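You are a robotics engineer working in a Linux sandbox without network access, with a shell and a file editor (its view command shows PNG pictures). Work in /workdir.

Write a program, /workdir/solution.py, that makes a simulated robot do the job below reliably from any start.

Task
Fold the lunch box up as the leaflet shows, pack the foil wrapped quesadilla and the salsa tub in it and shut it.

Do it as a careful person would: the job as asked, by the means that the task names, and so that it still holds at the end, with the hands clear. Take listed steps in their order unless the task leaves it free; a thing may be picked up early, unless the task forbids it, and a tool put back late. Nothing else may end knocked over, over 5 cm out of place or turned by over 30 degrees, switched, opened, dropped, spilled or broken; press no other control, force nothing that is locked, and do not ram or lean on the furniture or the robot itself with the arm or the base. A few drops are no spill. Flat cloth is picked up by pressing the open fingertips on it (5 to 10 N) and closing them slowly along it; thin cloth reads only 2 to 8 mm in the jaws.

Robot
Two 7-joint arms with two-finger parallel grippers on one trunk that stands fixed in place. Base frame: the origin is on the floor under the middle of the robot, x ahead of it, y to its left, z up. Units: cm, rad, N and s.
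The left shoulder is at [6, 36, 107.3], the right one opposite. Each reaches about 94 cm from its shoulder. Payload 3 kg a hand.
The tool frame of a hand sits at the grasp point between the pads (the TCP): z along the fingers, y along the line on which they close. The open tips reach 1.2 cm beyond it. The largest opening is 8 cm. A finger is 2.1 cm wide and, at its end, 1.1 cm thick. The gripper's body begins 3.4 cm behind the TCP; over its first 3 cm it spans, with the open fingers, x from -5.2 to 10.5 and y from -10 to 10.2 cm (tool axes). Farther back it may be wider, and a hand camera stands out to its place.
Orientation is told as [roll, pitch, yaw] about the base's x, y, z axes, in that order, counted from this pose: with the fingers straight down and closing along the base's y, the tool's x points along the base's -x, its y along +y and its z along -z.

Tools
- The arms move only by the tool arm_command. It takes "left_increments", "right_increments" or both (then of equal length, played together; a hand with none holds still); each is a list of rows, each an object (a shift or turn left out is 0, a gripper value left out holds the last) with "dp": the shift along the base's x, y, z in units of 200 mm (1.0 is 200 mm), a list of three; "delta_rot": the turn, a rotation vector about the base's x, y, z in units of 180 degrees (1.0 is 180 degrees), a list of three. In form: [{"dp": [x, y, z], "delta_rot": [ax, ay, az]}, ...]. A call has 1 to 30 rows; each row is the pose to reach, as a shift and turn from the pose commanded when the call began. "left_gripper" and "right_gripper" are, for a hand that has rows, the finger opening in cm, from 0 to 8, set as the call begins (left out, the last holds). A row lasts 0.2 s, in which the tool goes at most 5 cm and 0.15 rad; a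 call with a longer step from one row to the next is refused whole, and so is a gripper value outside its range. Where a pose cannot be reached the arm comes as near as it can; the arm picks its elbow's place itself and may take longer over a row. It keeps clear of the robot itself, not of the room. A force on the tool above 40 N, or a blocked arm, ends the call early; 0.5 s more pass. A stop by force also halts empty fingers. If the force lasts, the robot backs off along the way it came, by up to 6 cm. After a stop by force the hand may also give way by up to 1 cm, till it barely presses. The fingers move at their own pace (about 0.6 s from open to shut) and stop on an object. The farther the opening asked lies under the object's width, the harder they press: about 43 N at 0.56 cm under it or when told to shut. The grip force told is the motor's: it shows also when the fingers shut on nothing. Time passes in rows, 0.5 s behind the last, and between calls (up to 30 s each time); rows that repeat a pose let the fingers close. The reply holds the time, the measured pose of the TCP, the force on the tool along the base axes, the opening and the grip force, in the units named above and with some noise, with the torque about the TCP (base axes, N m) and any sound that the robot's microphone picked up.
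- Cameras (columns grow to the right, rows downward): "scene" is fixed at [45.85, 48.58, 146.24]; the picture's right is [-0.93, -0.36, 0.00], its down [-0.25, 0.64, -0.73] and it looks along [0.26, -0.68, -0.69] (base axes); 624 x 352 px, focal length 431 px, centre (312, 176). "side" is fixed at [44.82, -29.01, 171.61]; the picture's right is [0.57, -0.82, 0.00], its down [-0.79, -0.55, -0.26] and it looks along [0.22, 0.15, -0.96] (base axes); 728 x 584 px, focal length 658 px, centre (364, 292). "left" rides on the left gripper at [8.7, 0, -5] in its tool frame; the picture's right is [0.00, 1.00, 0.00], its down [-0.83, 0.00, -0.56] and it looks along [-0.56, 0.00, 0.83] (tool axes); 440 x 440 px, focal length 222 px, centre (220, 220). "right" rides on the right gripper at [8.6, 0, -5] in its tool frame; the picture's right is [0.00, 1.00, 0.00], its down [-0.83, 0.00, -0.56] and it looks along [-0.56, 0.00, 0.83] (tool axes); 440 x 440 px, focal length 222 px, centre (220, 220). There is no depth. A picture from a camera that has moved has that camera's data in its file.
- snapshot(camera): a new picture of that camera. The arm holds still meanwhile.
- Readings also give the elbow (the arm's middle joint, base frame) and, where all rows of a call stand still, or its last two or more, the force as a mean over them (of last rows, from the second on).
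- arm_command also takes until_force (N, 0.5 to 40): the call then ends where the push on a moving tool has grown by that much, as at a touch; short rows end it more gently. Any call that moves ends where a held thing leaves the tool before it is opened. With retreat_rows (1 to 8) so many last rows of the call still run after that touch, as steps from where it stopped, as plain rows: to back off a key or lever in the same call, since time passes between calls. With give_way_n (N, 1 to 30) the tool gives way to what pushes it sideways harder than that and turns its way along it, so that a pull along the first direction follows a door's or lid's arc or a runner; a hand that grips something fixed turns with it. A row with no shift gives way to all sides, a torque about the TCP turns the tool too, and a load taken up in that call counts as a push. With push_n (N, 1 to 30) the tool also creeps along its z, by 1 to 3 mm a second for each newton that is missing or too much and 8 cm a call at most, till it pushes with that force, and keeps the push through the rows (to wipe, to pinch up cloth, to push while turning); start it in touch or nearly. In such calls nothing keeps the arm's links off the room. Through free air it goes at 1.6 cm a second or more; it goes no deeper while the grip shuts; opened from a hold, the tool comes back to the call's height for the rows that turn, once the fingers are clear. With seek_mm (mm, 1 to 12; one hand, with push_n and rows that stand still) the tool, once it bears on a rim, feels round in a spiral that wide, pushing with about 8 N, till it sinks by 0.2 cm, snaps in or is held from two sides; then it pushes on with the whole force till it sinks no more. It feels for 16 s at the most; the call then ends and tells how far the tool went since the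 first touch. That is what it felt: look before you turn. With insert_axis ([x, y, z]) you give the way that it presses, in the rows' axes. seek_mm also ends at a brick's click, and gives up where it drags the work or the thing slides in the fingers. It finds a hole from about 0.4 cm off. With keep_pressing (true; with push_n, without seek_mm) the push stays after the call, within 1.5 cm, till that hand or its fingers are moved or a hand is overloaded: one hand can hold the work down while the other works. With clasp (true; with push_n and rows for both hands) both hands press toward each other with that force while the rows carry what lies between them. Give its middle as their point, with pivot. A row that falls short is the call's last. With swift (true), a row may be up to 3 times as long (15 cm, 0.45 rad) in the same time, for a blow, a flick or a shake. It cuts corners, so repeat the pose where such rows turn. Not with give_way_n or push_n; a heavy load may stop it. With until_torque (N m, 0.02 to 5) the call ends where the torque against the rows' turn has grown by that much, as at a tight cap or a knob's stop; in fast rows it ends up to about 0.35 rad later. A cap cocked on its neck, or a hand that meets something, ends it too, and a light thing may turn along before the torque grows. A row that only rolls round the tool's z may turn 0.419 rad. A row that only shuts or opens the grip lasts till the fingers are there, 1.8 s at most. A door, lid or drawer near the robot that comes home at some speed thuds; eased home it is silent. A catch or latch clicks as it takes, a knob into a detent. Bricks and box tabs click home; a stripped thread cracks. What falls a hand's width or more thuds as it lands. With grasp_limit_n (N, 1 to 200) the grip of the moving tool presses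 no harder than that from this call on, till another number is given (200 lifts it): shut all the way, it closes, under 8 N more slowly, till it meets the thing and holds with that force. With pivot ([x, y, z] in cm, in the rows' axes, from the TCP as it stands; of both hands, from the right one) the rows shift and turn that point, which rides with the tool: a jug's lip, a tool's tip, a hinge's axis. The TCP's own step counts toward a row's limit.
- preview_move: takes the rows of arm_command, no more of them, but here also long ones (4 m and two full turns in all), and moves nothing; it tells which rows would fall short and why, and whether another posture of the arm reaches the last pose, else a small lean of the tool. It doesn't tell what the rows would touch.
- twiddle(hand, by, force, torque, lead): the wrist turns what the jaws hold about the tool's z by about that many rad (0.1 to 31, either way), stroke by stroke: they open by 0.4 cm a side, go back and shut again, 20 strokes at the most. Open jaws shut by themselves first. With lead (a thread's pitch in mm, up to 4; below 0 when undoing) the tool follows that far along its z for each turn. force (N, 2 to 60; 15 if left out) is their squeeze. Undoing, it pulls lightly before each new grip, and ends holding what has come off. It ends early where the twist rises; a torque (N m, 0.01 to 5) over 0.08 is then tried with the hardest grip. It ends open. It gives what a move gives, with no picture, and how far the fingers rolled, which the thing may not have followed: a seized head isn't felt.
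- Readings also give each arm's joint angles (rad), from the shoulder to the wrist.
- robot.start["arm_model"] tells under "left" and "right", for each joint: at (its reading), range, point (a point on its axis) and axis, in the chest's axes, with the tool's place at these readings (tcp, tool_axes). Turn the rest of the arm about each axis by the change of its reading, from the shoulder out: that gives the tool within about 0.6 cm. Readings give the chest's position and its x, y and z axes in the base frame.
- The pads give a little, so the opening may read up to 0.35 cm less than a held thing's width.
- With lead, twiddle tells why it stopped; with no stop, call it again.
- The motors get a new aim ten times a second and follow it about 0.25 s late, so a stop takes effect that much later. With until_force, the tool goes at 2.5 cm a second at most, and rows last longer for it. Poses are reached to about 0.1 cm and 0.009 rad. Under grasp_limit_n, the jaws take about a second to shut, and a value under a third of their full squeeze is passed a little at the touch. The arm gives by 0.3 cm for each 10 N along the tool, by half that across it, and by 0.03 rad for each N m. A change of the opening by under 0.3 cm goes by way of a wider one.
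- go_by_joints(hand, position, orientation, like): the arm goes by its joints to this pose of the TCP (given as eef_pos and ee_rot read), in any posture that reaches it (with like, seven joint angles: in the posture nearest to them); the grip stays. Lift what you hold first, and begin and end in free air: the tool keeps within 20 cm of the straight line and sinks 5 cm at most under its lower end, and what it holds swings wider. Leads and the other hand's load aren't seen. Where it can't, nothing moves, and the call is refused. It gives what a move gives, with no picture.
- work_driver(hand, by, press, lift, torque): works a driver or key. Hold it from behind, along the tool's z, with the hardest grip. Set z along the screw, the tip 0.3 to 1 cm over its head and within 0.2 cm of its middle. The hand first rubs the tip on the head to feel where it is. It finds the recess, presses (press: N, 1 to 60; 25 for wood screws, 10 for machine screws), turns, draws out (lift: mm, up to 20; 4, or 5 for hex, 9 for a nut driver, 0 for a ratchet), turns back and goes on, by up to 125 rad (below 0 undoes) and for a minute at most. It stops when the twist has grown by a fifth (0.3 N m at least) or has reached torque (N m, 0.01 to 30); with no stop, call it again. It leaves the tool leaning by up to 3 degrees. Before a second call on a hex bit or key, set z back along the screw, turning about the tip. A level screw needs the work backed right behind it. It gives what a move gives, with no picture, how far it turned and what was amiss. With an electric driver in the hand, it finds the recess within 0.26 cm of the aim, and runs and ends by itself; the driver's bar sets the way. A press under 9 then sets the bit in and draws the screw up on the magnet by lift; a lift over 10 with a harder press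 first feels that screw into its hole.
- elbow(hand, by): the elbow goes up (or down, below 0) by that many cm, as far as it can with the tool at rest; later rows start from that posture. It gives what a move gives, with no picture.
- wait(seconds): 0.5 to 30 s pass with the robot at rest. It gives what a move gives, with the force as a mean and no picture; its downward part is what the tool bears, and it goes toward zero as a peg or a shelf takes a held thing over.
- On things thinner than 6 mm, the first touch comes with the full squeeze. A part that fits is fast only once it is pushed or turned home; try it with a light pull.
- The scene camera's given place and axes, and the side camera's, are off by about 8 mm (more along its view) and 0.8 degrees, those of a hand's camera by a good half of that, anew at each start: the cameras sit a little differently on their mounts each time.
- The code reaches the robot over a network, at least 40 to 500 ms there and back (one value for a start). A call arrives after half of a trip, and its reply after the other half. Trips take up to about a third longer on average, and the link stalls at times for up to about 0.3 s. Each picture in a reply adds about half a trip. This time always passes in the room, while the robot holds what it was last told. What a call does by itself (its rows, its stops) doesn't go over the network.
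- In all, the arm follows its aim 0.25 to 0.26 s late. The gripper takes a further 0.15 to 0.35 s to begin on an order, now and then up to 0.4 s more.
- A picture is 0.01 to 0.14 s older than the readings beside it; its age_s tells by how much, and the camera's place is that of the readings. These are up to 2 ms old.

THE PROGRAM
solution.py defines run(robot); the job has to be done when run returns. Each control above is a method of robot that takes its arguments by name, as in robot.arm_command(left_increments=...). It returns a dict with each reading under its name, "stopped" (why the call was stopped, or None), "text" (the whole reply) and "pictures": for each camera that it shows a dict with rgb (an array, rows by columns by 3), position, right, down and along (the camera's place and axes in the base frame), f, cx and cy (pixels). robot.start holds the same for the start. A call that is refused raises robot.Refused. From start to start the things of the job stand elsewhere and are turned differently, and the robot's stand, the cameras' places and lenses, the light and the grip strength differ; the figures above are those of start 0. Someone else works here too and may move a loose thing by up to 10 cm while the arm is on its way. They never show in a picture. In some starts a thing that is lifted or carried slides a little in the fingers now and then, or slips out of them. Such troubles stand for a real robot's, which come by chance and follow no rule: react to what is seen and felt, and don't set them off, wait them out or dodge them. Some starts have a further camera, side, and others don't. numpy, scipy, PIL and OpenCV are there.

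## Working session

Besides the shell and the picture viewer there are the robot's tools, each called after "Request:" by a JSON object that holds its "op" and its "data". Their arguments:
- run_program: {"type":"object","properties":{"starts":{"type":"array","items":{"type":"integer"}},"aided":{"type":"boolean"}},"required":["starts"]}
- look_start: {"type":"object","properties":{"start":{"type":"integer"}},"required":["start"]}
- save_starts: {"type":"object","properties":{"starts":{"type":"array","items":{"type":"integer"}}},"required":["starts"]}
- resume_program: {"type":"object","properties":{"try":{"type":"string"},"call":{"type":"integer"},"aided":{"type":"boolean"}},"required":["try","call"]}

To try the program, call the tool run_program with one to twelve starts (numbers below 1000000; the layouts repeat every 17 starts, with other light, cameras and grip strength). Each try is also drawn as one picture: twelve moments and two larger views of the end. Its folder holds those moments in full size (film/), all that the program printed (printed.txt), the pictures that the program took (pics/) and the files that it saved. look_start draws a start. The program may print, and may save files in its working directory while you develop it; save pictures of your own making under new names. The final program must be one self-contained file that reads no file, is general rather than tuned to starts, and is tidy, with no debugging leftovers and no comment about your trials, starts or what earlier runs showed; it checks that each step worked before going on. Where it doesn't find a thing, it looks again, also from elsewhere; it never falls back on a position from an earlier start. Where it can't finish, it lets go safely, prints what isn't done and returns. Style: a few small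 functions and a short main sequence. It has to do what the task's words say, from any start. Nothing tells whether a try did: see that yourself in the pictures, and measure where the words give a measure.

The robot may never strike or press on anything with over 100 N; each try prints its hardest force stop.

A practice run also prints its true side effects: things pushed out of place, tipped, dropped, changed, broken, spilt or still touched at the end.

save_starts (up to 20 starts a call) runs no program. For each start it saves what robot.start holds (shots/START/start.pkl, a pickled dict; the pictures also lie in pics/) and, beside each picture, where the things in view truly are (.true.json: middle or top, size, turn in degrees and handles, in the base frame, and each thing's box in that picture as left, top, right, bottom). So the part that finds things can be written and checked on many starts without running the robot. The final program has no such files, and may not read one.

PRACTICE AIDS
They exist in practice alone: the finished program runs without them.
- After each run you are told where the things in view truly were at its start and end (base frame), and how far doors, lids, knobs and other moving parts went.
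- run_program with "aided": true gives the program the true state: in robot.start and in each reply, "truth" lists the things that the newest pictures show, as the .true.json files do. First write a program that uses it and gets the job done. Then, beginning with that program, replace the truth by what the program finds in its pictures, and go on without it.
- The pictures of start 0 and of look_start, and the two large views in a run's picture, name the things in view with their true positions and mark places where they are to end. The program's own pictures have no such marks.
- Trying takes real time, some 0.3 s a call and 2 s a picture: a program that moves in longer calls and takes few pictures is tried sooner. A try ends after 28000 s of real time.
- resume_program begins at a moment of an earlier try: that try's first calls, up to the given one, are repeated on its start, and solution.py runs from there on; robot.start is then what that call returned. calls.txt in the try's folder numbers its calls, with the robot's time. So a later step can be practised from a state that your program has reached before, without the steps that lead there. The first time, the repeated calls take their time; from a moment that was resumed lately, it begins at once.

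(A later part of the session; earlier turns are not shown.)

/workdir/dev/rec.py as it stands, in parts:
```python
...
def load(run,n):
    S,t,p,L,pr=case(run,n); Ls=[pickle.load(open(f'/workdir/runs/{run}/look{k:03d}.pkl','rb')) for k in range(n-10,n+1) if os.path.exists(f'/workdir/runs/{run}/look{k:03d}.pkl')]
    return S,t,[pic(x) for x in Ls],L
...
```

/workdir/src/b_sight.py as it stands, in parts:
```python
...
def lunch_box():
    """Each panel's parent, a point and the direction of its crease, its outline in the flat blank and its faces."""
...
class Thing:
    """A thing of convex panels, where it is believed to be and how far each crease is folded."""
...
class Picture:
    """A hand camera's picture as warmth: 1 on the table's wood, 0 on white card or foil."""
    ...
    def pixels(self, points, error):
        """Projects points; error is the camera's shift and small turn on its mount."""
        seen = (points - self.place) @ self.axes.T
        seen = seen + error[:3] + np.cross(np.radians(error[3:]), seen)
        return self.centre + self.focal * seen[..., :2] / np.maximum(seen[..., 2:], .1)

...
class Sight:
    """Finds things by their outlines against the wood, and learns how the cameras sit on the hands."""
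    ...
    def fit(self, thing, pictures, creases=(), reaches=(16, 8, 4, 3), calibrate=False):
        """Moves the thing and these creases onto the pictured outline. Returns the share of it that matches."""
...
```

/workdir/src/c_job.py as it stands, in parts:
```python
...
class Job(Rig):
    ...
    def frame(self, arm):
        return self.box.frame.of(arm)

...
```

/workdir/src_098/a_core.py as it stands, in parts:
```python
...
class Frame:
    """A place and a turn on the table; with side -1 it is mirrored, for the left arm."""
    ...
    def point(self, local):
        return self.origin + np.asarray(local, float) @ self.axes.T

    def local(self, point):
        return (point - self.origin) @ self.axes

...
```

```bash
cd /workdir; sed -n '/^== 12 /,$p' runs/098_start79/log.txt | sed -E 's/\?//g; s/the commanded pose.*\|/|/; s/\| (BW|FW).*@/@/' | awk '/^\[/{n=substr($1,2)+0} n<=403' | cut -c1-230
```

```text
== 12 pack t 609.2
[349] pack:5 l[8.7 -5.5 24.5] F[-0.5 0.1 0.7] g2.48 r[15.1 2.6 24.2] F[-1.3 0.3 0.0] g2.47 @47.7,-4.9,-91 Q[53.0, -43.0, 74.8]-179 T[49.0, -55.0, 75.0]-123
[350] pack:5 l[17.7 2.4 24.2] F[0.3 -0.0 0.2] g2.48 @47.7,-4.9,-91 Q[53.0, -43.0, 74.8]-179 T[49.0, -55.0, 75.0]-123
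[351] pick:13 l[17.7 2.4 24.2] F[0.2 0.1 -0.3] g2.48 r[15.0 2.5 24.2] F[-0.5 -0.1 0.1] g7.43 @47.7,-4.9,-91 Q[53.0, -43.0, 74.8]-179 T[49.0, -55.0, 75.0]-123
[352] pick:13 r[38.1 5.1 14.0] F[0.2 0.3 0.8] g7.43 @47.7,-4.9,-91 Q[53.0, -43.0, 74.8]-179 T[49.0, -55.0, 75.0]-123
[353] pick:13 l[17.7 2.3 24.2] F[0.3 -0.4 -0.4] g2.48 r[38.3 5.0 11.0] F[-0.5 1.3 0.6] g7.43 @47.7,-4.9,-91 Q[53.0, -43.0, 74.8]-179 T[49.0, -55.0, 75.0]-123
[354] pick:14 @47.7,-4.9,-91 Q[53.0, -43.0, 74.8]-179 T[49.0, -55.0, 75.0]-123
   FIT pick:14 quesadilla q=0.88 err [ 0.12  0.06 -0.01] -0.3 prior [0.2 0.2]
[355] pick:22 r[38.1 5.1 10.9] F[-0.3 0.2 -0.7] g7.43 @47.7,-4.9,-91 Q[53.0, -43.0, 74.8]-179 T[49.0, -55.0, 75.0]-123
[356] pick:25 r[38.2 5.2 4.0] F[-1.2 -0.0 -0.4] g7.43 @47.7,-4.9,-91 Q[53.0, -43.0, 74.8]-179 T[49.0, -55.0, 75.0]-123
[357] pick:25 r[38.0 5.1 4.0] F[-0.8 -0.0 0.6] g7.43 @47.7,-4.9,-91 Q[53.0, -43.0, 74.8]-179 T[49.0, -55.0, 75.0]-123
[358] pick:26 r[38.0 5.0 2.1] F[0.4 -0.4 0.0] g7.43 @47.7,-4.9,-91 Q[53.0, -43.0, 74.8]-179 T[49.0, -55.0, 75.0]-123
[359] still_there:1 @47.7,-4.9,-91 Q[53.0, -43.0, 74.8]-179 T[49.0, -55.0, 75.0]-123
[360] pick:27 r[38.0 5.0 2.1] F[-0.7 -0.1 0.2] g4.48 @47.7,-4.9,-91 Q[53.0, -43.0, 74.9]-179 T[49.0, -55.0, 75.0]-123
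[361] pick:30 l[17.7 2.4 24.2] F[0.1 0.3 0.0] g2.48 r[37.9 5.2 5.0] F[-0.5 0.1 -0.6] g4.48 @47.7,-4.9,-91 Q[53.1, -42.9, 77.8]-179 T[49.0, -55.0, 75.0]-123
[362] pack:8 r[19.8 -0.3 5.2] F[0.2 0.3 -1.1] g4.48 @47.7,-4.9,-91 Q[48.0, -24.7, 78.0]179 T[49.0, -55.0, 75.0]-123
[363] pack:9 @47.7,-4.9,-91 Q[47.9, -24.7, 78.0]179 T[49.0, -55.0, 75.0]-123
   FIT pack:9 lunch box q=0.85 err [-0.03  0.32 -0.01] 1.4 prior [-0.18  0.61]
[364] pack:10 r[14.8 -0.2 8.7] F[1.0 0.7 -1.1] g4.48 @47.7,-4.9,-91 Q[48.2, -19.7, 81.5]-180 T[49.0, -55.0, 75.0]-123
[365] pack:10 r[1.9 -0.6 8.6] F[0.8 0.5 -0.8] g2.63 @47.7,-4.9,-91 Q[48.2, -17.2, 74.8]-180 T[49.0, -55.0, 75.0]-123
   STOP stopped in row 5 (right hand): the held thing left the tool; | 
[366] pack:10 r[2.1 -0.6 8.7] F[0.0 -0.2 0.0] g1.15 @47.7,-4.9,-91 Q[48.2, -17.2, 74.8]-180 T[49.0, -55.0, 75.0]-123
   FAILED check:2 the quesadilla slipped out
[367] clear_hands:11 l[17.7 2.4 24.2] F[0.1 -0.3 0.7] g4.49 r[2.1 -0.6 8.7] F[-0.1 -0.9 -0.6] g0.01 @47.7,-4.9,-91 Q[48.2, -17.2, 74.8]-180 T[49.0, -55.0, 75.0]-123
[368] clear_hands:12 l[17.8 2.4 25.3] F[0.4 0.1 0.6] g4.49 @47.7,-4.9,-91 Q[48.2, -17.2, 74.8]-180 T[49.0, -55.0, 75.0]-123
[369] clear_hands:13 l[17.7 2.4 31.2] F[0.7 1.2 -0.7] g4.49 @47.7,-4.9,-91 Q[48.2, -17.2, 74.8]-180 T[49.0, -55.0, 75.0]-123
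[370] clear_hands:11 @47.7,-4.9,-91 Q[48.2, -17.2, 74.8]-180 T[49.0, -55.0, 75.0]-123
[371] clear_hands:12 r[2.1 -0.5 9.7] F[0.3 -0.1 -0.4] g0.01 @47.7,-4.9,-91 Q[48.2, -17.2, 74.8]-180 T[49.0, -55.0, 75.0]-123
[372] clear_hands:13 r[2.0 -0.5 15.6] F[0.6 0.7 0.3] g0.01 @47.7,-4.9,-91 Q[48.2, -17.2, 74.8]-180 T[49.0, -55.0, 75.0]-123
[373] clear_hands:14 l[17.7 2.4 31.2] F[0.3 -0.3 -0.5] g4.49 r[2.1 -0.4 19.8] F[0.5 -1.0 -0.1] g0.01 @47.7,-4.9,-91 Q[48.2, -17.2, 74.8]-180 T[49.0, -55.0, 75.0]-123
[374] clear_hands:14 r[2.0 -0.2 24.0] F[-0.0 0.5 -0.1] g0.01 @47.7,-4.9,-91 Q[48.2, -17.2, 74.8]-180 T[49.0, -55.0, 75.0]-123
[375] clear_hands:17 @47.7,-4.9,-91 Q[48.2, -17.2, 74.8]-180 T[49.0, -55.0, 75.0]-123
[376] clear_hands:17 r[14.0 -0.2 23.9] F[0.6 0.5 0.3] g0.01 @47.7,-4.9,-91 Q[48.2, -17.2, 74.8]-180 T[49.0, -55.0, 75.0]-123
[377] survey:5 l[17.7 2.4 31.2] F[0.2 0.3 -0.3] g7.98 @47.7,-4.9,-91 Q[48.2, -17.2, 74.8]-180 T[49.0, -55.0, 75.0]-123
[378] survey:5 l[14.0 2.1 29.2] F[0.8 -0.3 0.4] g7.98 @47.7,-4.9,-91 Q[48.2, -17.2, 74.8]-180 T[49.0, -55.0, 75.0]-123
[379] survey:5 r[14.1 -0.2 29.1] F[-0.7 -0.0 -0.2] g0.01 @47.7,-4.9,-91 Q[48.2, -17.2, 74.8]-180 T[49.0, -55.0, 75.0]-123
[380] survey:5 r[14.2 -0.2 29.1] F[-0.4 0.4 0.2] g8.01 @47.7,-4.9,-91 Q[48.2, -17.2, 74.8]-180 T[49.0, -55.0, 75.0]-123
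[381] survey:5 r[24.1 2.7 29.2] F[-0.1 -0.0 -0.1] g8.01 @47.7,-4.9,-91 Q[48.2, -17.2, 74.8]-180 T[49.0, -55.0, 75.0]-123
[382] survey:8 l[13.9 2.0 29.1] F[0.2 -0.5 -0.2] g7.98 @47.7,-4.9,-91 Q[48.2, -17.2, 74.8]-180 T[49.0, -55.0, 75.0]-123
[383] survey:10 @47.7,-4.9,-91 Q[48.2, -17.2, 74.8]-180 T[49.0, -55.0, 75.0]-123
[384] survey:10 @47.7,-4.9,-91 Q[48.2, -17.2, 74.8]-180 T[49.0, -55.0, 75.0]-123
[385] survey:8 l[13.9 2.0 29.2] F[-0.4 0.5 -0.5] g7.98 @47.7,-4.9,-91 Q[48.2, -17.2, 74.8]-180 T[49.0, -55.0, 75.0]-123
[386] survey:10 @47.7,-4.9,-91 Q[48.2, -17.2, 74.8]-180 T[49.0, -55.0, 75.0]-123
[387] survey:10 @47.7,-4.9,-91 Q[48.2, -17.2, 74.8]-180 T[49.0, -55.0, 75.0]-123
[388] survey:8 r[24.1 2.7 29.2] F[0.3 0.1 -0.1] g8.01 @47.7,-4.9,-91 Q[48.2, -17.2, 74.8]-180 T[49.0, -55.0, 75.0]-123
[389] survey:10 @47.7,-4.9,-91 Q[48.2, -17.2, 74.8]-180 T[49.0, -55.0, 75.0]-123
[390] survey:10 @47.7,-4.9,-91 Q[48.2, -17.2, 74.8]-180 T[49.0, -55.0, 75.0]-123
[391] survey:8 l[13.9 2.1 29.2] F[0.2 -1.0 -0.6] g7.98 r[24.1 2.7 29.2] F[-0.5 0.5 -0.4] g8.01 @47.7,-4.9,-91 Q[48.2, -17.2, 74.8]-180 T[49.0, -55.0, 75.0]-123
[392] survey:10 @47.7,-4.9,-91 Q[48.2, -17.2, 74.8]-180 T[49.0, -55.0, 75.0]-123
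[393] survey:10 @47.7,-4.9,-91 Q[48.2, -17.2, 74.8]-180 T[49.0, -55.0, 75.0]-123
   FIT recover lunch box True [-0.09  0.2  -0.01] 0 front 89/87 back 89/87 lid -1/-0 left side 90/89 right side 88/89
   FIT recover:7 quesadilla q=0.71 err [-0.17  0.05 -0.01] 1.1 prior [-0.2  0.4]
   FIT recover:7 quesadilla q=0.58 err [ 3.17 46.23 -0.01] 2.5 prior [ 3.8 45.2]
   FIT recover:7 quesadilla q=0.17 err [-27.07  46.05  -0.01] 178.7 prior [-28.6  42.4]
   FIT recover:7 quesadilla q=0.15 err [-19.94  46.1   -0.01] 177.4 prior [-19.4  42.4]
   FIT recover:7 salsa tub q=0.94 err [-0.1  -0.06 -0.01] 123.1 prior [-0.28  0.06]
[394] pack:5 l[17.6 1.9 24.2] F[0.4 -0.2 -0.6] g7.98 @47.7,-4.9,-91 Q[48.2, -17.2, 74.8]-180 T[49.0, -55.0, 75.0]-123
[395] pick:13 l[17.6 1.9 24.2] F[0.6 0.2 -0.4] g7.98 r[24.0 2.8 29.2] F[0.7 0.0 0.3] g7.41 @47.7,-4.9,-91 Q[48.2, -17.2, 74.8]-180 T[49.0, -55.0, 75.0]-123
[396] pick:13 r[12.4 0.2 14.0] F[0.8 0.4 0.6] g7.41 @47.7,-4.9,-91 Q[48.2, -17.2, 74.8]-180 T[49.0, -55.0, 75.0]-123
[397] pick:13 r[12.4 0.2 11.1] F[0.0 0.0 -0.1] g7.41 @47.7,-4.9,-91 Q[48.2, -17.2, 74.8]-180 T[49.0, -55.0, 75.0]-123
[398] pick:14 @47.7,-4.9,-91 Q[48.2, -17.2, 74.8]-180 T[49.0, -55.0, 75.0]-123
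   FIT pick:14 quesadilla q=0.88 err [ 0.19 -0.02 -0.01] 0.3 prior [ 0.2 -0. ]
[399] pick:22 l[17.6 1.9 24.2] F[1.0 -0.1 0.2] g7.98 r[12.2 -0.1 11.0] F[-0.3 0.5 -0.3] g7.41 @47.7,-4.9,-91 Q[48.2, -17.2, 74.8]-180 T[49.0, -55.0, 75.0]-123
[400] pick:25 r[12.4 -0.0 6.5] F[0.3 -0.8 2.7] g7.41 @47.7,-4.7,-91 Q[48.2, -17.2, 74.8]-180 T[49.0, -55.0, 75.0]-123
   STOP stopped in row 3 (right hand): the force on the tool passed its limit at 40 N (the readings are from after the stop); the commande | 
   FAILED check:2 stopped in row 3 (right hand): the force on the tool passed its limit at 40 N (the readings are from after the stop); the commanded pose is now the measured one
[401] clear_hands:11 @47.7,-4.7,-91 Q[48.2, -17.2, 74.8]-180 T[49.0, -55.0, 75.0]-123
[402] clear_hands:12 l[17.4 1.9 25.2] F[0.5 -0.3 0.2] g7.98 @47.7,-4.7,-91 Q[48.2, -17.2, 74.8]-180 T[49.0, -55.0, 75.0]-123
[403] clear_hands:13 l[17.4 1.9 31.3] F[0.3 -0.6 0.5] g7.98 @47.7,-4.7,-91 Q[48.2, -17.2, 74.8]-180 T[49.0, -55.0, 75.0]-123
```

```bash
cd /workdir; cat src/b_sight.py; cat res.sh; cat src/x1.py src/x2.py
```

```text
# ---------------------------------------------------------------- shapes

def mirrored(half):
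    return half + [(-u, v) for u, v in half[::-1]]


def rectangle(x0, x1, y0, y1):
    return np.array([(x0, y0), (x1, y0), (x1, y1), (x0, y1)])


def lunch_box():
    """Each panel's parent, a point and the direction of its crease, its outline in the flat blank and its faces."""
    panels = {
        'floor': (None, (0, 0), X, mirrored([(8.33, -5.27), (8.33, 5.27)])),
        'front': ('floor', (0, -5.27), -X, mirrored([(8, -10.25), (8, -5.27)])),
        'back': ('floor', (0, 5.27), X, mirrored([(8, 5.27), (8, 10.33)])),
        'lid': ('back', (0, 10.33), X, mirrored([(7.2, 10.33), (7.2, 20.5)])),
        'tuck': ('lid', (0, 20.5), X, mirrored([(6.7, 20.5), (6.7, 23.2), (6.1, 24.45), (4.8, 25)]))}
    ear = [(8, 5.55), (12.5, 5.55), (12.87, 5.95), (12.87, 8.55), (10.4, 10.05), (8, 10.2)]
    wing = [(7.2, 10.55), (8.65, 10.95), (10.1, 12.65), (11.4, 15), (11.4, 18.55), (7.2, 19.9)]
    for side, k in (('left ', -1), ('right ', 1)):
        for name, parent, crease, outline in (
                ('side', 'floor', 8.33, [(8.33, -5.4), (13.43, -5.4), (13.43, 5.4), (8.33, 5.4)]),
                ('rim', side + 'side', 13.43, [(13.43, -5.05), (14.11, -5.05), (14.11, 5.05), (13.43, 5.05)]),
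                ('inner', side + 'rim', 14.11, [(14.11, -5.05), (19.15, -4.7), (19.15, 4.7), (14.11, 5.05)]),
                ('front ear', 'front', 8, [(u, -v) for u, v in ear]),
                ('back ear', 'back', 8, ear),
                ('wing', 'lid', 7.2, wing)):
            panels[side + name] = (parent, (k * crease, 0), -k * Y, [(k * u, v) for u, v in outline])
    return {name: (*panel, (0, .3)) for name, panel in panels.items()}


def lying(outline, faces):
    return {'floor': (None, (0, 0), X, outline, faces)}


class Thing:
    """A thing of convex panels, where it is believed to be and how far each crease is folded."""

    def __init__(self, name, panels, frame=None):
        self.name, self.panels, self.frame = name, panels, frame
        self.folds, self.height = dict.fromkeys(panels, 0.), panels['floor'][-1][1]

    def corners(self, frame, folds):
        """For each panel, the corners of its two faces."""
        placed, result = {None: (frame.origin, frame.axes)}, []
        for name, (parent, crease, axis, outline, faces) in self.panels.items():
            (p, R), turn, pivot = placed[parent], rot(axis, folds[name]), np.array([*crease, .15])
            p, R = placed[name] = p + R @ (pivot - turn @ pivot), R @ turn
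            result.append(p + np.array([[(u, v, w) for u, v in outline] for w in faces]) @ R.T)
        return result

    @property
    def outline(self):
        return self.corners(self.frame, self.folds)[0][0]


TUB = lying([(2.1 * cosd(a), 2.1 * sind(a)) for a in range(0, 360, 20)], (1.7, 2))
QUESADILLA = lying([(4.4 * cosd(a), 4.6 * sind(a) - 2.3) for a in range(0, 181, 20)], (1.3, 1.7))


# ---------------------------------------------------------------- sight

class Picture:
    """A hand camera's picture as warmth: 1 on the table's wood, 0 on white card or foil."""

    def __init__(self, data, camera, gap=0.):
        self.camera, self.gap, self.place, self.focal = camera, gap, np.array(data['position']), data['f']
        self.axes = np.array([data['right'], data['down'], data['along']])
        self.centre = np.array([data['cx'], data['cy']]) - .5
        red, _, blue = cv2.split(np.log(cv2.GaussianBlur(np.float32(data['rgb']), (0, 0), .7) + 6))
        self.colour = red - blue

    def pixels(self, points, error):
        """Projects points; error is the camera's shift and small turn on its mount."""
        seen = (points - self.place) @ self.axes.T
        seen = seen + error[:3] + np.cross(np.radians(error[3:]), seen)
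        return self.centre + self.focal * seen[..., :2] / np.maximum(seen[..., 2:], .1)

    def warmth(self, pixels, wood):
        """NaN outside the picture and where the hand's own fingers may be."""
        x, y = np.float32(np.moveaxis(pixels, -1, 0))
        colour = cv2.remap(self.colour, x, y, cv2.INTER_LINEAR)
        aside = abs(x - self.centre[0])
        lowest = self.centre[1] + self.focal * np.where(aside < .043 * self.gap * self.focal, .75, .3)
        inside = (aside < self.centre[0] - 1) & (y > 1) & (y < lowest)
        return np.where(inside, 1 + (colour - wood) / .4, np.nan)


def like_wood(warmth):
    return 1.5 - 2.5 * abs(warmth - 1)


class Sight:
    """Finds things by their outlines against the wood, and learns how the cameras sit on the hands."""

    CELL = .4

    def __init__(self):
        self.error = dict(left=np.zeros(6), right=np.zeros(6))
        self.wood, self.table = {}, 74.
        self.xs, self.ys = np.arange(10, 100, self.CELL), np.arange(-80, 45, self.CELL)

    def learn_wood(self, pictures):
        for camera in self.error:
            colours = np.array([p.colour[:len(p.colour) * 2 // 3] for p in pictures if p.camera == camera])
            counts, bins = np.histogram(colours, 50, (.2, .7))
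            peak = bins[np.convolve(counts, np.ones(9), 'same').argmax()]
            self.wood[camera] = np.median(colours[abs(colours - peak) < .1])

    def map(self, pictures, height, measure):
        """A measure of the warmth all over a level plane, averaged over the pictures with the nearest foremost."""
        grid = np.stack(np.broadcast_arrays(self.xs[:, None], self.ys, self.table + height), -1)
        warmth = np.array([p.warmth(p.pixels(grid, self.error[p.camera]), self.wood[p.camera]) for p in pictures])
        weights = np.isfinite(warmth) * [(np.linalg.norm(grid - p.place, axis=2) / 40) ** -6 for p in pictures]
        return np.float32(np.nansum(weights * measure(warmth).clip(0, 1), 0) / (weights.sum(0) + 1e-3))

    def table_sides(self, pictures):
        """The x of the table's front edge and the y of its right end."""
        bare = self.map(pictures, 0, like_wood)
        rise = np.r_[-np.ones(5), np.ones(5)]
        front = np.correlate(bare[:, abs(self.ys) < 35].mean(1), rise, 'same')[self.xs < 55].argmax()
        right = np.correlate(bare[front:front + 75].mean(0), rise, 'same')[self.ys < -35].argmax()
        return self.xs[front] - self.CELL / 2, self.ys[right] - self.CELL / 2

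    def search(self, thing, pictures, yaws, blocked=()):
        """The best match of the thing's footprint on the whole table, as score and frame."""
        large = len(thing.panels) > 1
        pale = self.map(pictures, thing.height, lambda warmth: 1.5 - 2 * warmth if large else .65 - .7 * warmth)
        for outline in blocked:
            cv2.fillConvexPoly(pale, self.cells(outline), 0, shift=4)
        best, half = (-1, None), 70 if large else 20
        for yaw in yaws:
            inside = np.zeros((2 * half + 1,) * 2, np.float32)
            for corners in thing.corners(Frame((0, 0, 0), yaw), thing.folds):
                if corners[..., 2].max() < 2.5:
                    cv2.fillConvexPoly(inside, self.cells(corners[0], -half * self.CELL), 1, shift=4)
            ring = cv2.dilate(inside, cv2.getStructuringElement(cv2.MORPH_ELLIPSE, (5, 5))) - inside
            score = cv2.filter2D(pale, -1, inside / inside.sum() - ring / ring.sum())
            i, j = np.unravel_index(score.argmax(), score.shape)
            if score[i, j] > best[0]:
                best = score[i, j], Frame((self.xs[i], self.ys[j], self.table), yaw)
        return best

    def fills_outline(self, thing, picture):
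        """Tells whether the top of a lying thing shows pale all over where it is believed to be."""
        top = thing.corners(thing.frame, thing.folds)[0][1]
        points = top.mean(0) + np.linspace(.4, .9, 6)[:, None, None] * (top - top.mean(0))
        warmth = picture.warmth(picture.pixels(points, self.error[picture.camera]), self.wood[picture.camera])
        return (warmth < .6).sum() > .85 * np.isfinite(warmth).sum()

    def paint(self, image, outline, value):
        """Fills an outline on a map, with a margin."""
        cv2.fillConvexPoly(image, self.cells(outline), value, shift=4)
        cv2.polylines(image, [self.cells(outline)], True, value, 7, shift=4)

    def cells(self, points, corner=None):
        return np.int32(16 * (points[:, :2] - (corner or (self.xs[0], self.ys[0])))[:, ::-1] / self.CELL)

    def edges(self, corners, picture, reach):
        """Pairs points on the expected outline with the nearest change from card to wood across it."""
        polygons = [picture.pixels(c, self.error[picture.camera]).clip(-3000, 3000) for c in corners]
        covered, samples, first = np.zeros(picture.colour.shape, np.uint8), [], 0
        for solid, polygon in zip(corners, polygons):
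            cv2.fillConvexPoly(covered, cv2.convexHull(np.int32(16 * polygon.reshape(-1, 2))), 1, shift=4)
            count = solid.shape[1]
            for a, b in zip(range(count), np.roll(range(count), -1)):
                along = polygon[1, b] - polygon[1, a]
                normal = np.array([along[1], -along[0]]) / (np.linalg.norm(along) + 1e-9)
                normal *= np.sign(normal @ (polygon[1, a] - polygon[1].mean(0)))
                face = first + count * int(normal @ (polygon[1, a] - polygon[0, a]) > 0)
                number = 1 + int(min(np.linalg.norm(solid[0, b] - solid[0, a]) / .6, np.linalg.norm(along) / 3))
                samples += [(face + a, face + b, (i + .5) / number, *normal) for i in range(number)]
            first += 2 * count
        samples = np.reshape(samples, (-1, 5))
        at, normals = picture.pixels(on_edges(corners, samples), self.error[picture.camera]), samples[:, 3:]
        offsets = np.arange(-reach - 2, reach + 2.1, .5)
        lines = np.float32(at[:, None] + normals[:, None] * offsets[:, None])
        profile = picture.warmth(lines, self.wood[picture.camera]).clip(-.4, 1.2)
        hidden = cv2.remap(covered, lines[..., 0], lines[..., 1], cv2.INTER_NEAREST)[:, abs(offsets - 3) < 1.1].any(1)
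        visible = ~hidden & np.isfinite(profile[:, abs(offsets) < 3]).all(1)
        rise = np.nan_to_num(np.diff(profile))
        step = cv2.filter2D(rise, -1, np.array([[.3, .7, 1, 1, 1, 1, 1, .7, .3]]), borderType=cv2.BORDER_CONSTANT)
        middles = offsets[1:] - .25
        peak = (step - .15 * abs(middles) / reach).argmax(1)
        weights = np.maximum(rise, 0) * (abs(middles - middles[peak, None]) < 2.1) + 1e-9
        found = visible & (step[np.arange(len(peak)), peak] > .28)
        targets = (at * normals).sum(1) + weights @ middles / weights.sum(1)
        return samples[found], targets[found], visible.sum()

    def fit(self, thing, pictures, creases=(), reaches=(16, 8, 4, 3), calibrate=False):
        """Moves the thing and these creases onto the pictured outline. Returns the share of it that matches."""
        frame, folds = thing.frame, thing.folds
        first = np.r_[frame.origin[:2], frame.yaw, [folds[c] for c in creases]]
        doubt = np.r_[3, 3, 10, [15] * len(creases)]
        if calibrate:
            first, doubt = np.r_[first, np.zeros(12)], np.r_[doubt, [.35] * 12]

        def place(x):
            if calibrate:
                self.error = dict(left=x[-12:-6], right=x[-6:])
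            thing.frame, thing.folds = Frame((*x[:2], self.table), x[2]), {**folds, **dict(zip(creases, x[3:]))}
            return thing.corners(thing.frame, thing.folds)

        def misfit(x):
            corners = place(x)
            errors = [(p.pixels(on_edges(corners, samples), self.error[p.camera]) * samples[:, 3:]).sum(1) - targets
                      for p, (samples, targets, _) in zip(pictures, pairs)]
            return np.concatenate(errors + [(x - first) / doubt])
        x = first
        for reach in reaches:
            corners = place(x)
            pairs = [self.edges(corners, p, reach) for p in pictures]
            x = least_squares(misfit, x, loss='cauchy', f_scale=reach / 4, x_scale=doubt, max_nfev=8).x
            x = x.clip(first - 4 * doubt, first + 4 * doubt)
        slack = np.repeat([1 + .15 * p.focal / np.linalg.norm(p.place - frame.origin) for p in pictures],
                          [len(samples) for samples, _, _ in pairs])
        return (abs(misfit(x)[:-len(x)]) < slack).sum() / (6 + sum(visible for _, _, visible in pairs))

    def shows_folded(self, thing, picture, crease):
        """Tells whether the picture agrees better with the crease folded, as believed, than with it flat."""
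        def agreement(folds):
            samples, _, visible = self.edges(thing.corners(thing.frame, folds), picture, 3)
            return 2 * len(samples) - visible
        return agreement(thing.folds) > agreement({**thing.folds, crease: 0})

    def best_fit(self, thing, pictures, creases, guesses):
        """Fits the thing from each guess at its frame and folds, till one matches well. The first wins a near tie."""
        results = []
        for thing.frame, thing.folds in guesses:
            results.append((self.fit(thing, pictures, creases) + .03 * (not results), thing.frame, thing.folds))
            if results[-1][0] > .87:
                break
        match, thing.frame, thing.folds = max(results, key=lambda result: result[0])
        return match

    def find_again(self, thing, pictures, creases):
        """Tries other angles for these creases, then other places nearby. Tells whether it found the thing."""
        frame, folds = thing.frame, thing.folds
        shifts = sorted(product(range(-8, 9, 4), range(-8, 9, 4), [0]), key=np.linalg.norm)
        places = [Frame(frame.origin + shift, frame.yaw + turn) for turn in (0, -20, 20) for shift in shifts]
        for tried in (places[:1], places):
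            self.best_fit(thing, pictures[-2:], (), [(place, folds) for place in tried])
            for crease in creases:
                guesses = [(thing.frame, {**thing.folds, crease: a}) for a in (thing.folds[crease], 10, 35, 60, 85)]
                match = self.best_fit(thing, pictures, [crease], guesses)
            if match > .6:
                return True
        thing.frame, thing.folds = frame, folds
        return False


def on_edges(corners, samples):
    """The points that samples name by two corners and a fraction of the way between them."""
    points = np.vstack([c.reshape(-1, 3) for c in corners])
    start, end = points[samples[:, :2].T.astype(int)]
    return start + samples[:, 2:3] * (end - start)
#!/bin/bash
# res.sh RUN STEP [LAST_STEP] [extra files]: build a dev solution that starts at that step of that run
cd /workdir; (echo "STATE = $(cat runs/$1/state$(printf %02d $2).txt)"; echo "LAST_STEP = ${3:-99}") > /tmp/state.py; ./mkd.sh /tmp/state.py "${@:4}"; grep -o "'call': [0-9]*" /tmp/state.py
def run(robot):
    job = Job(robot); attempt(job, get_bearings)
    food = min(job.food, key=lambda f: f.frame.origin[1])
    def test(job): pick(job, food); lay_down(job); job.find_food(food, job.snap(job.right))
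    attempt(job, test)
def run(robot):
    job = Job(robot); job.box.frame = Frame((53.65, -9.55, 74), -91.2); job.box.folds.update(back=66, front=82); arm = job.right
    path = [on_ear(job, arm, 'back', a, BACK_EAR_PAD, 7) for a in (-18, -10, 0, 10, 20)]
    for c in ('side', 'right', 'left'): robot.snapshot(camera=c)
    try:
        for p in path[1:]:
            arm.move(p, step=1.5); say(job.reply['text'][:0], arm.reading('joint angles'), arm.reading('elbow'), arm.reading('wrist_torque'))
    except Failed as e: say(job.reply['text'])
    for c in ('side', 'right', 'left'): robot.snapshot(camera=c)
```

```bash
cd /workdir; for d in runs/09[0-8]_start*; do awk -v d=$(basename $d) '/^==/{s=$2" "$3} /^\[/{n=$1; w=$2} /left the tool|slipped/{ if (s !~ /shut_lid/) print d, s, n, w, substr($0,4,70)}' $d/log.txt 2>/dev/null; done | cut -c1-160; ls runs/098_start79/pics | tail -12
```

```text
090_start0 8 lock_right_side [271] lock_right_side:19 STOP stopped in row 4 (right hand): the held thing left the tool; the 
090_start0 10 lock_left_side [339] roll_in:16 STOP stopped in row 2 (left hand): the held thing left the tool; the c
091_start1 1 set_aside [34] set_aside:15 STOP stopped in row 3 (right hand): the held thing left the tool; the 
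091_start1 1 set_aside [36] set_aside:16 FAILED check:2 the quesadilla slipped out
091_start1 8 lock_right_side [336] click_home:4 STOP stopped in row 1 (right hand): the held thing left the tool; the 
091_start1 8 lock_right_side [355] recover:8 STOP stopped in row 4 (right hand): the held thing left the tool; the 
091_start9 8 lock_right_side [278] click_home:5 STOP stopped in row 3 (right hand): the held thing left the tool; the 
091_start9 8 lock_right_side [286] click_home:5 STOP stopped in row 3 (right hand): the held thing left the tool; the 
091_start9 8 lock_right_side [299] click_home:12 STOP stopped in row 2 (right hand): the held thing left the tool; the 
092_start1 12 pack [359] pack:4 STOP stopped in row 7 (right hand): the held thing left the tool; the 
092_start1 12 pack [360] pack:4 FAILED check:2 the quesadilla slipped out
092_start11 9 crease_left_flap [301] crease_flap:15 STOP stopped in row 1 (right hand): the held thing left the tool; the 
092_start15 10 lock_left_side [328] click_home:4 STOP stopped in row 9 (left hand): the held thing left the tool; the c
094_start40 10 lock_left_side [321] release:2 STOP stopped in row 1 (left hand): the held thing left the tool; the c
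094_start41 8 lock_right_side [339] click_home:8 STOP stopped in row 2 (right hand): the held thing left the tool; the 
094_start41 8 lock_right_side [355] click_home:3 STOP stopped in row 3 (right hand): the held thing left the tool; the 
094_start41 8 lock_right_side [361] lock_right_side:28 STOP stopped in row 8 (right hand): the held thing left the tool; the 
094_start44 8 lock_right_side [256] click_home:3 STOP stopped in row 3 (right hand): the held thing left the tool; the 
094_start48 8 lock_right_side [273] click_home:3 STOP stopped in row 3 (right hand): the held thing left the tool; the 
097_start43 8 lock_right_side [290] click_home:4 STOP stopped in row 1 (right hand): the held thing left the tool; the 
097_start53 1 set_aside [35] lay_down:11 STOP stopped in row 3 (right hand): the held thing left the tool; the 
097_start53 1 set_aside [36] lay_down:11 FAILED check:2 the quesadilla slipped out
098_start44 8 lock_right_side [291] click_home:3 STOP stopped in row 3 (right hand): the held thing left the tool; the 
098_start79 12 pack [365] pack:10 STOP stopped in row 5 (right hand): the held thing left the tool; the 
098_start79 12 pack [366] pack:10 FAILED check:2 the quesadilla slipped out
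503_right.json
503_right.png
505_left.json
505_left.png
506_right.json
506_right.png
508_left.json
508_left.png
509_right.json
509_right.png
514_right.json
514_right.png
```

```bash
cd /workdir; ls runs/098_start79/pics | tr '\n' ' ' | cut -c1-1500; echo; grep -n "^== 1[2-4]" runs/098_start82/log.txt; grep -A3 "^== 1[34]" runs/098_start82/log.txt | cut -c1-100; ls runs/098_start82/pics | grep png | tail -14 | tr '\n' ' '; cat src/probe.py
```

```text
000_left.json 000_left.png 000_right.json 000_right.png 000_scene.json 000_scene.png 000_side.json 000_side.png 005_left.json 005_left.png 006_right.json 006_right.png 008_left.json 008_left.png 009_right.json 009_right.png 012_left.json 012_left.png 013_right.json 013_right.png 015_left.json 015_left.png 016_right.json 016_right.png 026_right.json 026_right.png 031_right.json 031_right.png 037_right.json 037_right.png 049_right.json 049_right.png 054_left.json 054_left.png 055_right.json 055_right.png 071_left.json 071_left.png 072_right.json 072_right.png 086_left.json 086_left.png 087_right.json 087_right.png 134_right.json 134_right.png 147_right.json 147_right.png 163_right.json 163_right.png 167_left.json 167_left.png 185_left.json 185_left.png 196_right.json 196_right.png 211_right.json 211_right.png 218_right.json 218_right.png 220_right.json 220_right.png 234_right.json 234_right.png 240_right.json 240_right.png 254_left.json 254_left.png 263_left.json 263_left.png 265_left.json 265_left.png 279_right.json 279_right.png 308_right.json 308_right.png 319_left.json 319_left.png 338_left.json 338_left.png 352_left.json 352_left.png 354_left.json 354_left.png 380_left.json 380_left.png 391_right.json 391_right.png 400_right.json 400_right.png 405_right.json 405_right.png 409_left.json 409_left.png 430_left.json 430_left.png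 431_right.json 431_right.png 433_left.json 433_left.png 434_right.json 434_right.png 436_left.json 436_left.png 437_right.json 437_right.png 439_left.

428:== 12 pack t 668.1
451:== 13 pack t 704.2
475:== 14 fold_wings t 737.4
== 13 pack t 704.2
[396] pack:5 l[17.5 2.2 24.2] F[0.1 -0.5 0.3] g2.45 r[21.8 -3.2 10.2] F[-0.1 0.4 0.6] g5.05 | BW=87?
[397] pick:13 r[21.8 -3.3 13.9] F[0.6 -0.0 0.2] g5.05 | BW=87? FW=87? LBE=89 LFE=89? LIW=87? LOW=89 
[398] pick:13 l[17.6 2.2 24.2] F[-0.4 -0.5 1.1] g2.45 r[21.8 -3.3 13.9] F[0.1 -0.9 0.5] g7.35 | BW=8
--
== 14 fold_wings t 737.4
[417] fold_wings:2 l[15.0 2.4 24.2] F[0.1 0.3 0.6] g2.45 | BW=87? FW=87? LBE=89 LFE=89? LIW=87? LOW=
[418] fold_wings:2 | BW=87? FW=87? LBE=89 LFE=89? LIW=87? LOW=89 LWT=92 RBE=89 RFE=89 RIW=88 ROW=89 
   FIT fold_wings:2 lunch box q=0.87 err [-0.04  0.17 -0.02] 1.2 prior [0.   0.18] lid 1/-0
384_left.png 387_left.png 411_left.png 421_right.png 430_right.png 434_right.png 438_left.png 451_right.png 456_right.png 460_left.png 468_left.png 494_right.png 515_right.png 523_right.png 

# ---------------------------------------------------------------- DEV PROBE
import pickle, sys
np.set_printoptions(precision=2, suppress=True, linewidth=200)
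LOG = open('log.txt', 'w'); TRUTH = {}; FRESH = set(); COUNT = [0]; LAST = {}
def say(*a): print(*a, file=LOG, flush=True)
def note(r):
    t = r.get('truth')
    if t:
        if isinstance(t, dict): t = t.get('things', t)
        TRUTH.update({x['name']: x for x in t}); FRESH.clear(); FRESH.update(x['name'] for x in t)
def abbr(n): return ''.join(w[0] for w in n[10:].split()).upper() if n != 'lunch box lid' else 'LID'
def truebox(): t = TRUTH['lunch box']; return Frame([*t['centre'][:2], 74.], t['yaw'])
def angles():
    if 'lunch box' not in TRUTH: return ''
    b = TRUTH['lunch box']
    return ' '.join(f"{abbr(n)}={t['now']:.0f}{'' if n in FRESH else '?'}" for n, t in sorted(TRUTH.items()) if 'now' in t and abs(t['now']) > 1.5) + f" @{b['centre'][0]},{b['centre'][1]},{b['yaw']:.0f}" + (f" tilt{b['tilt']}" if b['tilt'] else '') + foods()
def foods():
    o = ''
    for n, k in (('foil wrapped quesadilla', 'Q'), ('salsa tub', 'T')):
        if n in FRESH:
            l = truebox().local(np.array(TRUTH[n]['centre']))
            if abs(l[0]) < 9 and abs(l[1]) < 7: o += f' {k}({l[0]:.1f},{l[1]:.1f},{l[2]:.1f})'
            elif STEP[0] in (1, 2, 12, 13): o += f" {k}{TRUTH[n]['centre']}{TRUTH[n]['yaw']:.0f}"
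    return o
def caller():
    f = sys._getframe(2)
    while f.f_back and (f.f_code.co_qualname.startswith(('Rig.', 'Arm.', '_', 'Job.call', 'Job.snap', 'Job.look', 'Job.view', 'Job.park', 'Job.find', 'grip_card', 'lift_off', 'stand_on', 'carry_food')) or f.f_code.co_name[0] == '<'): f = f.f_back
    return f'{f.f_code.co_name}:{f.f_lineno-f.f_code.co_firstlineno}'
_call0 = Rig.call
def _call(self, control, **a):
    if not COUNT[0]: note(self.robot.start)
    where = caller()
    try: stopped = _call0(self, control, **a)
    except Failed as e: say('   REFUSED', where, str(e)[:300]); raise
    COUNT[0] += 1; r = self.reply; note(r); o = f'[{COUNT[0]}] {where}'; f = lambda v, n=2: ' '.join(f'{x:.{n}f}' for x in v)
    for arm in self.arms:
        p, F = arm.pose[0], arm.force
        if arm.name in LAST and np.linalg.norm(p-LAST[arm.name][0]) < .05 and np.linalg.norm(F) < 2.5 and abs(arm.gap-LAST[arm.name][1]) < .2: continue
        LAST[arm.name] = p, arm.gap
        if 'lunch box' in TRUTH: B = truebox().of(arm); p, F = B.local(p), F @ B.axes
        o += f' {arm.name[0]}[{f(p, 1)}] F[{f(F, 1)}] g{arm.gap:.2f}'
        q = arm.reading('joint angles')
        if abs(q[4]) > 2.4 or q[5] < -.45: o += f' q[{f(q, 1)}]'
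    extra = [l for l in r['text'].split('\n') if ':' not in l[:22] and not l.startswith(('left_', 'right_', 'stops so far')) and 'joints allow' not in l and l]
    say(o, '|', angles(), *re.findall('heard.*', r['text']))
    if stopped: say('   STOP', stopped[:130], '|', ' '.join(extra)[len(stopped):][:300], *[f(arm.reading('joint angles'), 1) for arm in self.arms if 'blocked' in stopped])
    elif extra and control == 'arm_command': say('   NOTE', ' '.join(extra)[:300])
    if control == 'snapshot':
        keep = {k: v for k, v in r.items() if k not in ('text', 'truth', 'pictures')}
        pickle.dump(dict(where=where, picture=r['pictures'][a['camera']], camera=a['camera'], reply=keep, truth=dict(TRUTH), fresh=set(FRESH)), open(f'look{COUNT[0]:03d}.pkl', 'wb'))
    return stopped
Rig.call = _call

OVERRIDE = False; RETRY = True
NAMES={'front':'front wall','back':'back wall','lid':'lid','tuck':'tuck flap',**{f'{s} {a}':f'{s} {b}' for s in('left','right') for a,b in (('side','outer wall'),('rim','wall top'),('inner','inner wall'),('front ear','front ear'),('back ear','back ear'),('wing','lid wing'))}}
def truefold(c): return TRUTH.get('lunch box '+NAMES[c], {}).get('now', 0.)
_fit0 = Sight.fit
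def _fit(self, thing, pictures, creases=(), **k):
    if sys._getframe(1).f_code.co_name == 'best_fit': return _fit0(self, thing, pictures, creases, **k)
    prior = dict(frame=(*thing.frame.origin, thing.frame.yaw), folds=dict(thing.folds), creases=list(creases), error=dict(self.error), wood=dict(self.wood), table=self.table, thing=thing.name, options=k)
    pickle.dump(prior, open(f'fit{COUNT[0]:03d}_{thing.name[:4]}.pkl', 'wb'))
    q = _fit0(self, thing, pictures, creases, **k); n = {'quesadilla': 'foil wrapped quesadilla'}.get(thing.name, thing.name); t = TRUTH.get(n)
    o = f'   FIT {caller()} {thing.name} q={q:.2f}'
    if t:
        B = Frame([*t['centre'][:2], 74.], t['yaw']); o += f" err {B.local(thing.frame.origin)} {wrap(thing.frame.yaw-B.yaw):.1f}{'' if n in FRESH else '?'} prior {B.local(np.array(prior['frame'][:3]))[:2]}"
        o += ''.join(f' {c} {thing.folds[c]:.0f}/{truefold(c):.0f}' for c in creases)
        if OVERRIDE and n == 'lunch box' and len(pictures) == 1:
            thing.frame = Frame([*t['centre'][:2], self.table], t['yaw']); thing.folds.update({c: truefold(c) for c in creases}); q = .9
    else: o += f' at {thing.frame.origin} {wrap(thing.frame.yaw):.0f} ' + ''.join(f' {c} {thing.folds[c]:.0f}' for c in creases)
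    say(o); return q
Sight.fit = _fit
_again0 = Sight.find_again
def _again(self, thing, pictures, creases):
    pickle.dump(dict(frame=(*thing.frame.origin, thing.frame.yaw), folds=dict(thing.folds), creases=list(creases), error=dict(self.error), wood=dict(self.wood), table=self.table, thing=thing.name, options={}), open(f'fit{COUNT[0]:03d}_lunc.pkl', 'wb'))
    ok = _again0(self, thing, pictures, creases); B = truebox()
    say('   FIT recover lunch box', ok, B.local(thing.frame.origin), round(wrap(thing.frame.yaw-B.yaw)), *[f'{c} {thing.folds[c]:.0f}/{truefold(c):.0f}' for c in creases]); return ok
Sight.find_again = _again
_Failed0 = Failed.__init__
def _Failed(self, *a): _Failed0(self, *a); say('   FAILED', caller(), str(a[0])[:200])
Failed.__init__ = _Failed
_attempt0 = attempt
STATE = None; STEP = [-1]; LAST_STEP = 99
def fr(f): return None if f is None else (*map(float, f.origin), float(f.yaw))
def state_of(job):
    S = job.sight
    return dict(step=STEP[0], call=COUNT[0], error={k: v.tolist() for k, v in S.error.items()}, wood={k: float(v) for k, v in S.wood.items()}, table=float(S.table),
                box=fr(job.box.frame), folds={k: float(v) for k, v in job.box.folds.items()}, food=[fr(f.frame) for f in job.food], edge=job.edge and float(job.edge), right_end=job.right_end and float(job.right_end),
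                holder=job.holder and job.holder.name, grip=next((n for n in ('CARRYING', 'LEANING', 'UPRIGHT', 'LOCKED') if globals()[n] is job.grip), None), packed=len(job.packed),
                aims={a.name: (a.aim[0].tolist(), a.aim[1].tolist()) for a in job.arms}, readings={k: np.asarray(v).tolist() for k, v in job.reply.items() if k.startswith(('left_', 'right_'))})
def restore(job, s):
    S = job.sight; S.error = {k: np.array(v) for k, v in s['error'].items()}; S.wood, S.table = s['wood'], s['table']; F = lambda f: Frame(f[:3], f[3])
    job.box.frame = F(s['box']); job.box.folds.update(s['folds']); job.edge, job.right_end = s['edge'], s['right_end']
    for f, x in zip(job.food, s['food']): f.frame = F(x)
    job.holder = s['holder'] and getattr(job, s['holder']); job.grip = s['grip'] and globals()[s['grip']]; job.packed = list(job.food[:s['packed']]); COUNT[0] = s['call']
    for a in job.arms: a.aim = tuple(map(np.array, s['aims'][a.name]))
    note(job.robot.start); job.bare = np.uint8((S.xs[:, None] > job.edge) & (S.xs[:, None] < 68) & (S.ys > job.right_end))
_Rig0 = Rig.__init__
def _Rig(self, robot):
    if STATE:
        robot.start = {**STATE['readings'], 'time_s': 0, 'arm_model': STATE['arm_model'], 'chest position': [0, 0, 107.3], **robot.start}
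    _Rig0(self, robot)
Rig.__init__ = _Rig
def attempt(job, step, *a):
    STEP[0] += 1
    if STATE and STEP[0] < STATE['step'] or STEP[0] > LAST_STEP: return
    if STATE and STEP[0] == STATE['step']: restore(job, STATE)
    open(f'state{STEP[0]:02d}.txt', 'w').write(repr({**state_of(job), 'arm_model': job.robot.start['arm_model']}))
    say('==', STEP[0], step.__name__, 't', job.reply['time_s'])
    if RETRY: return _attempt0(job, step, *a)
    try: step(job, *a)
    except Failed as e: return e
```

```bash
cd /workdir; python3 -c "
from PIL import Image
ims=[Image.open(p).convert('RGB') for p in ['runs/098_start82/pics/460_left.png','runs/098_start82/pics/468_left.png','runs/098_start79/pics/448_right.png' if False else 'runs/098_start79/pics/509_right.png']]
import glob
a=sorted(glob.glob('runs/098_start79/pics/*_right.png')); print(a[-8:])
W=Image.new('RGB',(440*3,440))
for i,m in enumerate(ims[:2]+[Image.open(a[-1]).convert('RGB')]): W.paste(m,(440*i,0))
W.save('/tmp/v1.png')"
```

```text
['runs/098_start79/pics/471_right.png', 'runs/098_start79/pics/475_right.png', 'runs/098_start79/pics/480_right.png', 'runs/098_start79/pics/499_right.png', 'runs/098_start79/pics/503_right.png', 'runs/098_start79/pics/506_right.png', 'runs/098_start79/pics/509_right.png', 'runs/098_start79/pics/514_right.png']
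```

View /tmp/v1.png

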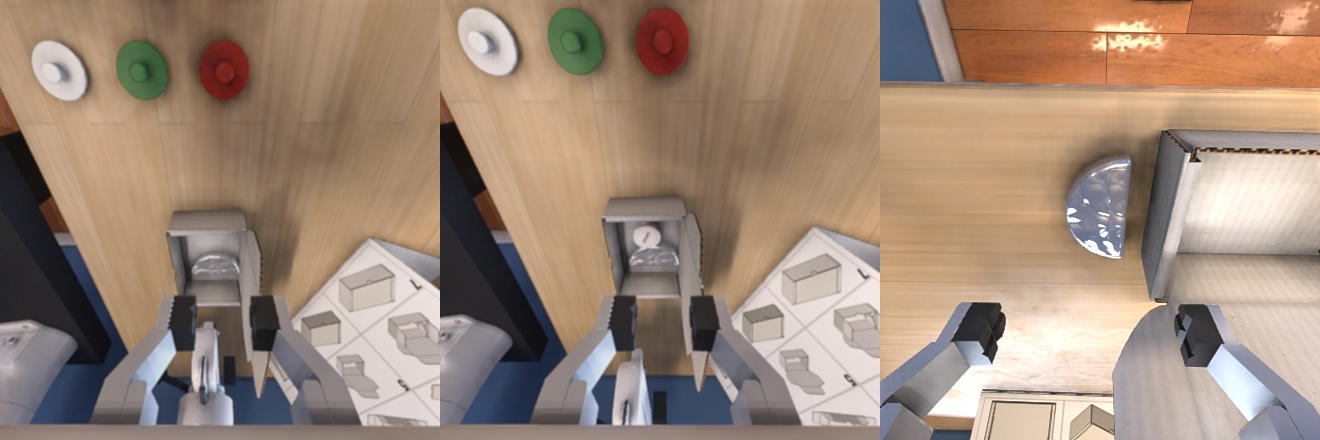

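```bash
cd /workdir; cat > dev/inbox.py <<'EOF'
import glob, pickle, sys, re, os
src=''.join(open(f'/workdir/src/{f}.py').read() for f in ('a_core','b_sight'))
exec(src)
from PIL import Image
U,V=np.arange(-4.5,8.1,.25),np.arange(-4.25,4.3,.25)
def floor(d, n):
    L=pickle.load(open(f'{d}/look{n}.pkl','rb')); P=pickle.load(open(f'{d}/fit{n}_lunc.pkl','rb'))
    S=Sight(); S.error,S.wood,S.table=P['error'],P['wood'],P['table']
    box=Thing('b',lunch_box(),Frame(P['frame'][:3],P['frame'][3])); box.folds.update(P['folds'])
    pic=Picture(L['picture'],'left'); S.fit(box,[pic],P['creases'])
    g=box.frame.point(np.stack(np.broadcast_arrays(U[:,None],V,1.6),-1))
    x,y=np.float32(np.moveaxis(pic.pixels(g,S.error['left']),-1,0))
    lum=np.log(cv2.GaussianBlur(np.float32(L['picture']['rgb']),(0,0),.7)+6)
    m=cv2.remap(lum,x,y,cv2.INTER_LINEAR)
    return m,L['truth'],box.frame
tiles=[]
for d in sorted(glob.glob('/workdir/runs/09[478]_start*')):
    ns=[]
    for f in sorted(glob.glob(d+'/look*.pkl')):
        L=pickle.load(open(f,'rb'))
        if L['camera']=='left' and (L['where'].startswith('pack') or L['where'].startswith('fold_wings')): ns.append(f[-7:-4])
    if len(ns)!=3: continue
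    ms=[floor(d,n) for n in ns]; o=os.path.basename(d); row=[]
    for a,b,name in ((0,1,'foil wrapped quesadilla'),(1,2,'salsa tub')):
        diff=ms[b][0]-ms[a][0]; diff-=np.median(diff,(0,1)); diff=abs(diff).max(-1)
        t=ms[2][1].get(name); t=ms[b][2].local(np.array(t['centre']))
        soft=cv2.GaussianBlur(np.minimum(diff,.25),(0,0),5,borderType=cv2.BORDER_CONSTANT)
        w=np.maximum(soft-.7*soft.max(),0)
        c=(w.sum(1)@U/w.sum(),w.sum(0)@V/w.sum())
        far=soft[abs(U-t[0])>5]
        o+=f' | err {c[0]-t[0]:5.1f} {c[1]-t[1]:5.1f} peak {soft.max():.3f} far {far.max():.3f}'
        row+=[np.exp(ms[b][0]).clip(0,255),np.dstack([diff*800]*3).clip(0,255)]
    print(o); tiles.append(np.hstack(row))
t=np.uint8(np.hstack([np.vstack(tiles[i:i+5]) for i in (0,5,10)])); Image.fromarray(t).resize((t.shape[1]*3,t.shape[0]*3),0).save('/tmp/v2.png')
EOF
python3 dev/inbox.py
```

```text
094_start34 | err  -1.4  -0.5 peak 0.217 far 0.112 | err   0.7   0.4 peak 0.193 far 0.045
094_start37 | err  -0.6  -0.1 peak 0.210 far 0.109 | err   0.9   0.6 peak 0.174 far 0.062
094_start40 | err  -1.5  -0.8 peak 0.202 far 0.104 | err   0.8   0.3 peak 0.175 far 0.056
094_start42 | err  -1.5  -0.3 peak 0.200 far 0.105 | err   0.6   0.3 peak 0.186 far 0.051
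094_start45 | err  -1.5  -0.1 peak 0.219 far 0.119 | err   1.7   0.0 peak 0.216 far 0.120
094_start46 | err  -1.0  -0.3 peak 0.207 far 0.118 | err   0.6   0.5 peak 0.180 far 0.052
094_start47 | err  -1.4  -0.4 peak 0.179 far 0.100 | err   0.6   0.4 peak 0.164 far 0.042
097_start36 | err  -1.2  -0.4 peak 0.195 far 0.115 | err   0.5   0.7 peak 0.183 far 0.079
097_start43 | err  -0.9  -0.1 peak 0.229 far 0.106 | err   0.9   0.5 peak 0.185 far 0.073
097_start48 | err  -1.1  -0.4 peak 0.170 far 0.109 | err   0.5   0.8 peak 0.176 far 0.072
097_start52 | err  -1.1  -0.5 peak 0.215 far 0.086 | err   0.2   0.4 peak 0.202 far 0.049
097_start53 | err  -2.9  -0.4 peak 0.163 far 0.153 | err   0.4   0.9 peak 0.165 far 0.065
097_start55 | err  -1.2  -0.3 peak 0.193 far 0.129 | err   0.4   0.7 peak 0.185 far 0.060
097_start56 | err  -0.9  -0.3 peak 0.204 far 0.099 | err   0.4   0.4 peak 0.178 far 0.052
097_start67 | err  -1.1  -0.2 peak 0.197 far 0.087 | err   0.4   0.6 peak 0.174 far 0.062
098_start41 | err  -0.7  -0.3 peak 0.228 far 0.095 | err   0.7   0.7 peak 0.186 far 0.071
098_start44 | err  -1.2  -0.6 peak 0.200 far 0.114 | err   0.4   0.5 peak 0.178 far 0.091
098_start58 | err  -0.8  -0.4 peak 0.218 far 0.097 | err   0.4   0.8 peak 0.201 far 0.058
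098_start66 | err  -1.3  -0.3 peak 0.215 far 0.123 | err   0.6   0.3 peak 0.176 far 0.079
098_start68 | err  -1.3  -0.6 peak 0.215 far 0.105 | err   0.7   0.4 peak 0.194 far 0.048
098_start71 | err  -1.1  -0.3 peak 0.198 far 0.123 | err   0.5   0.5 peak 0.172 far 0.080
098_start74 | err  -0.8  -0.2 peak 0.218 far 0.089 | err   0.2   0.6 peak 0.195 far 0.063
098_start76 | err  -0.6  -0.3 peak 0.222 far 0.090 | err   0.7   0.5 peak 0.170 far 0.089
098_start81 | err  -1.0  -0.2 peak 0.190 far 0.117 | err   1.3   0.3 peak 0.149 far 0.125
098_start82 | err  -1.3  -0.4 peak 0.176 far 0.094 | err   0.4   0.9 peak 0.179 far 0.043
```

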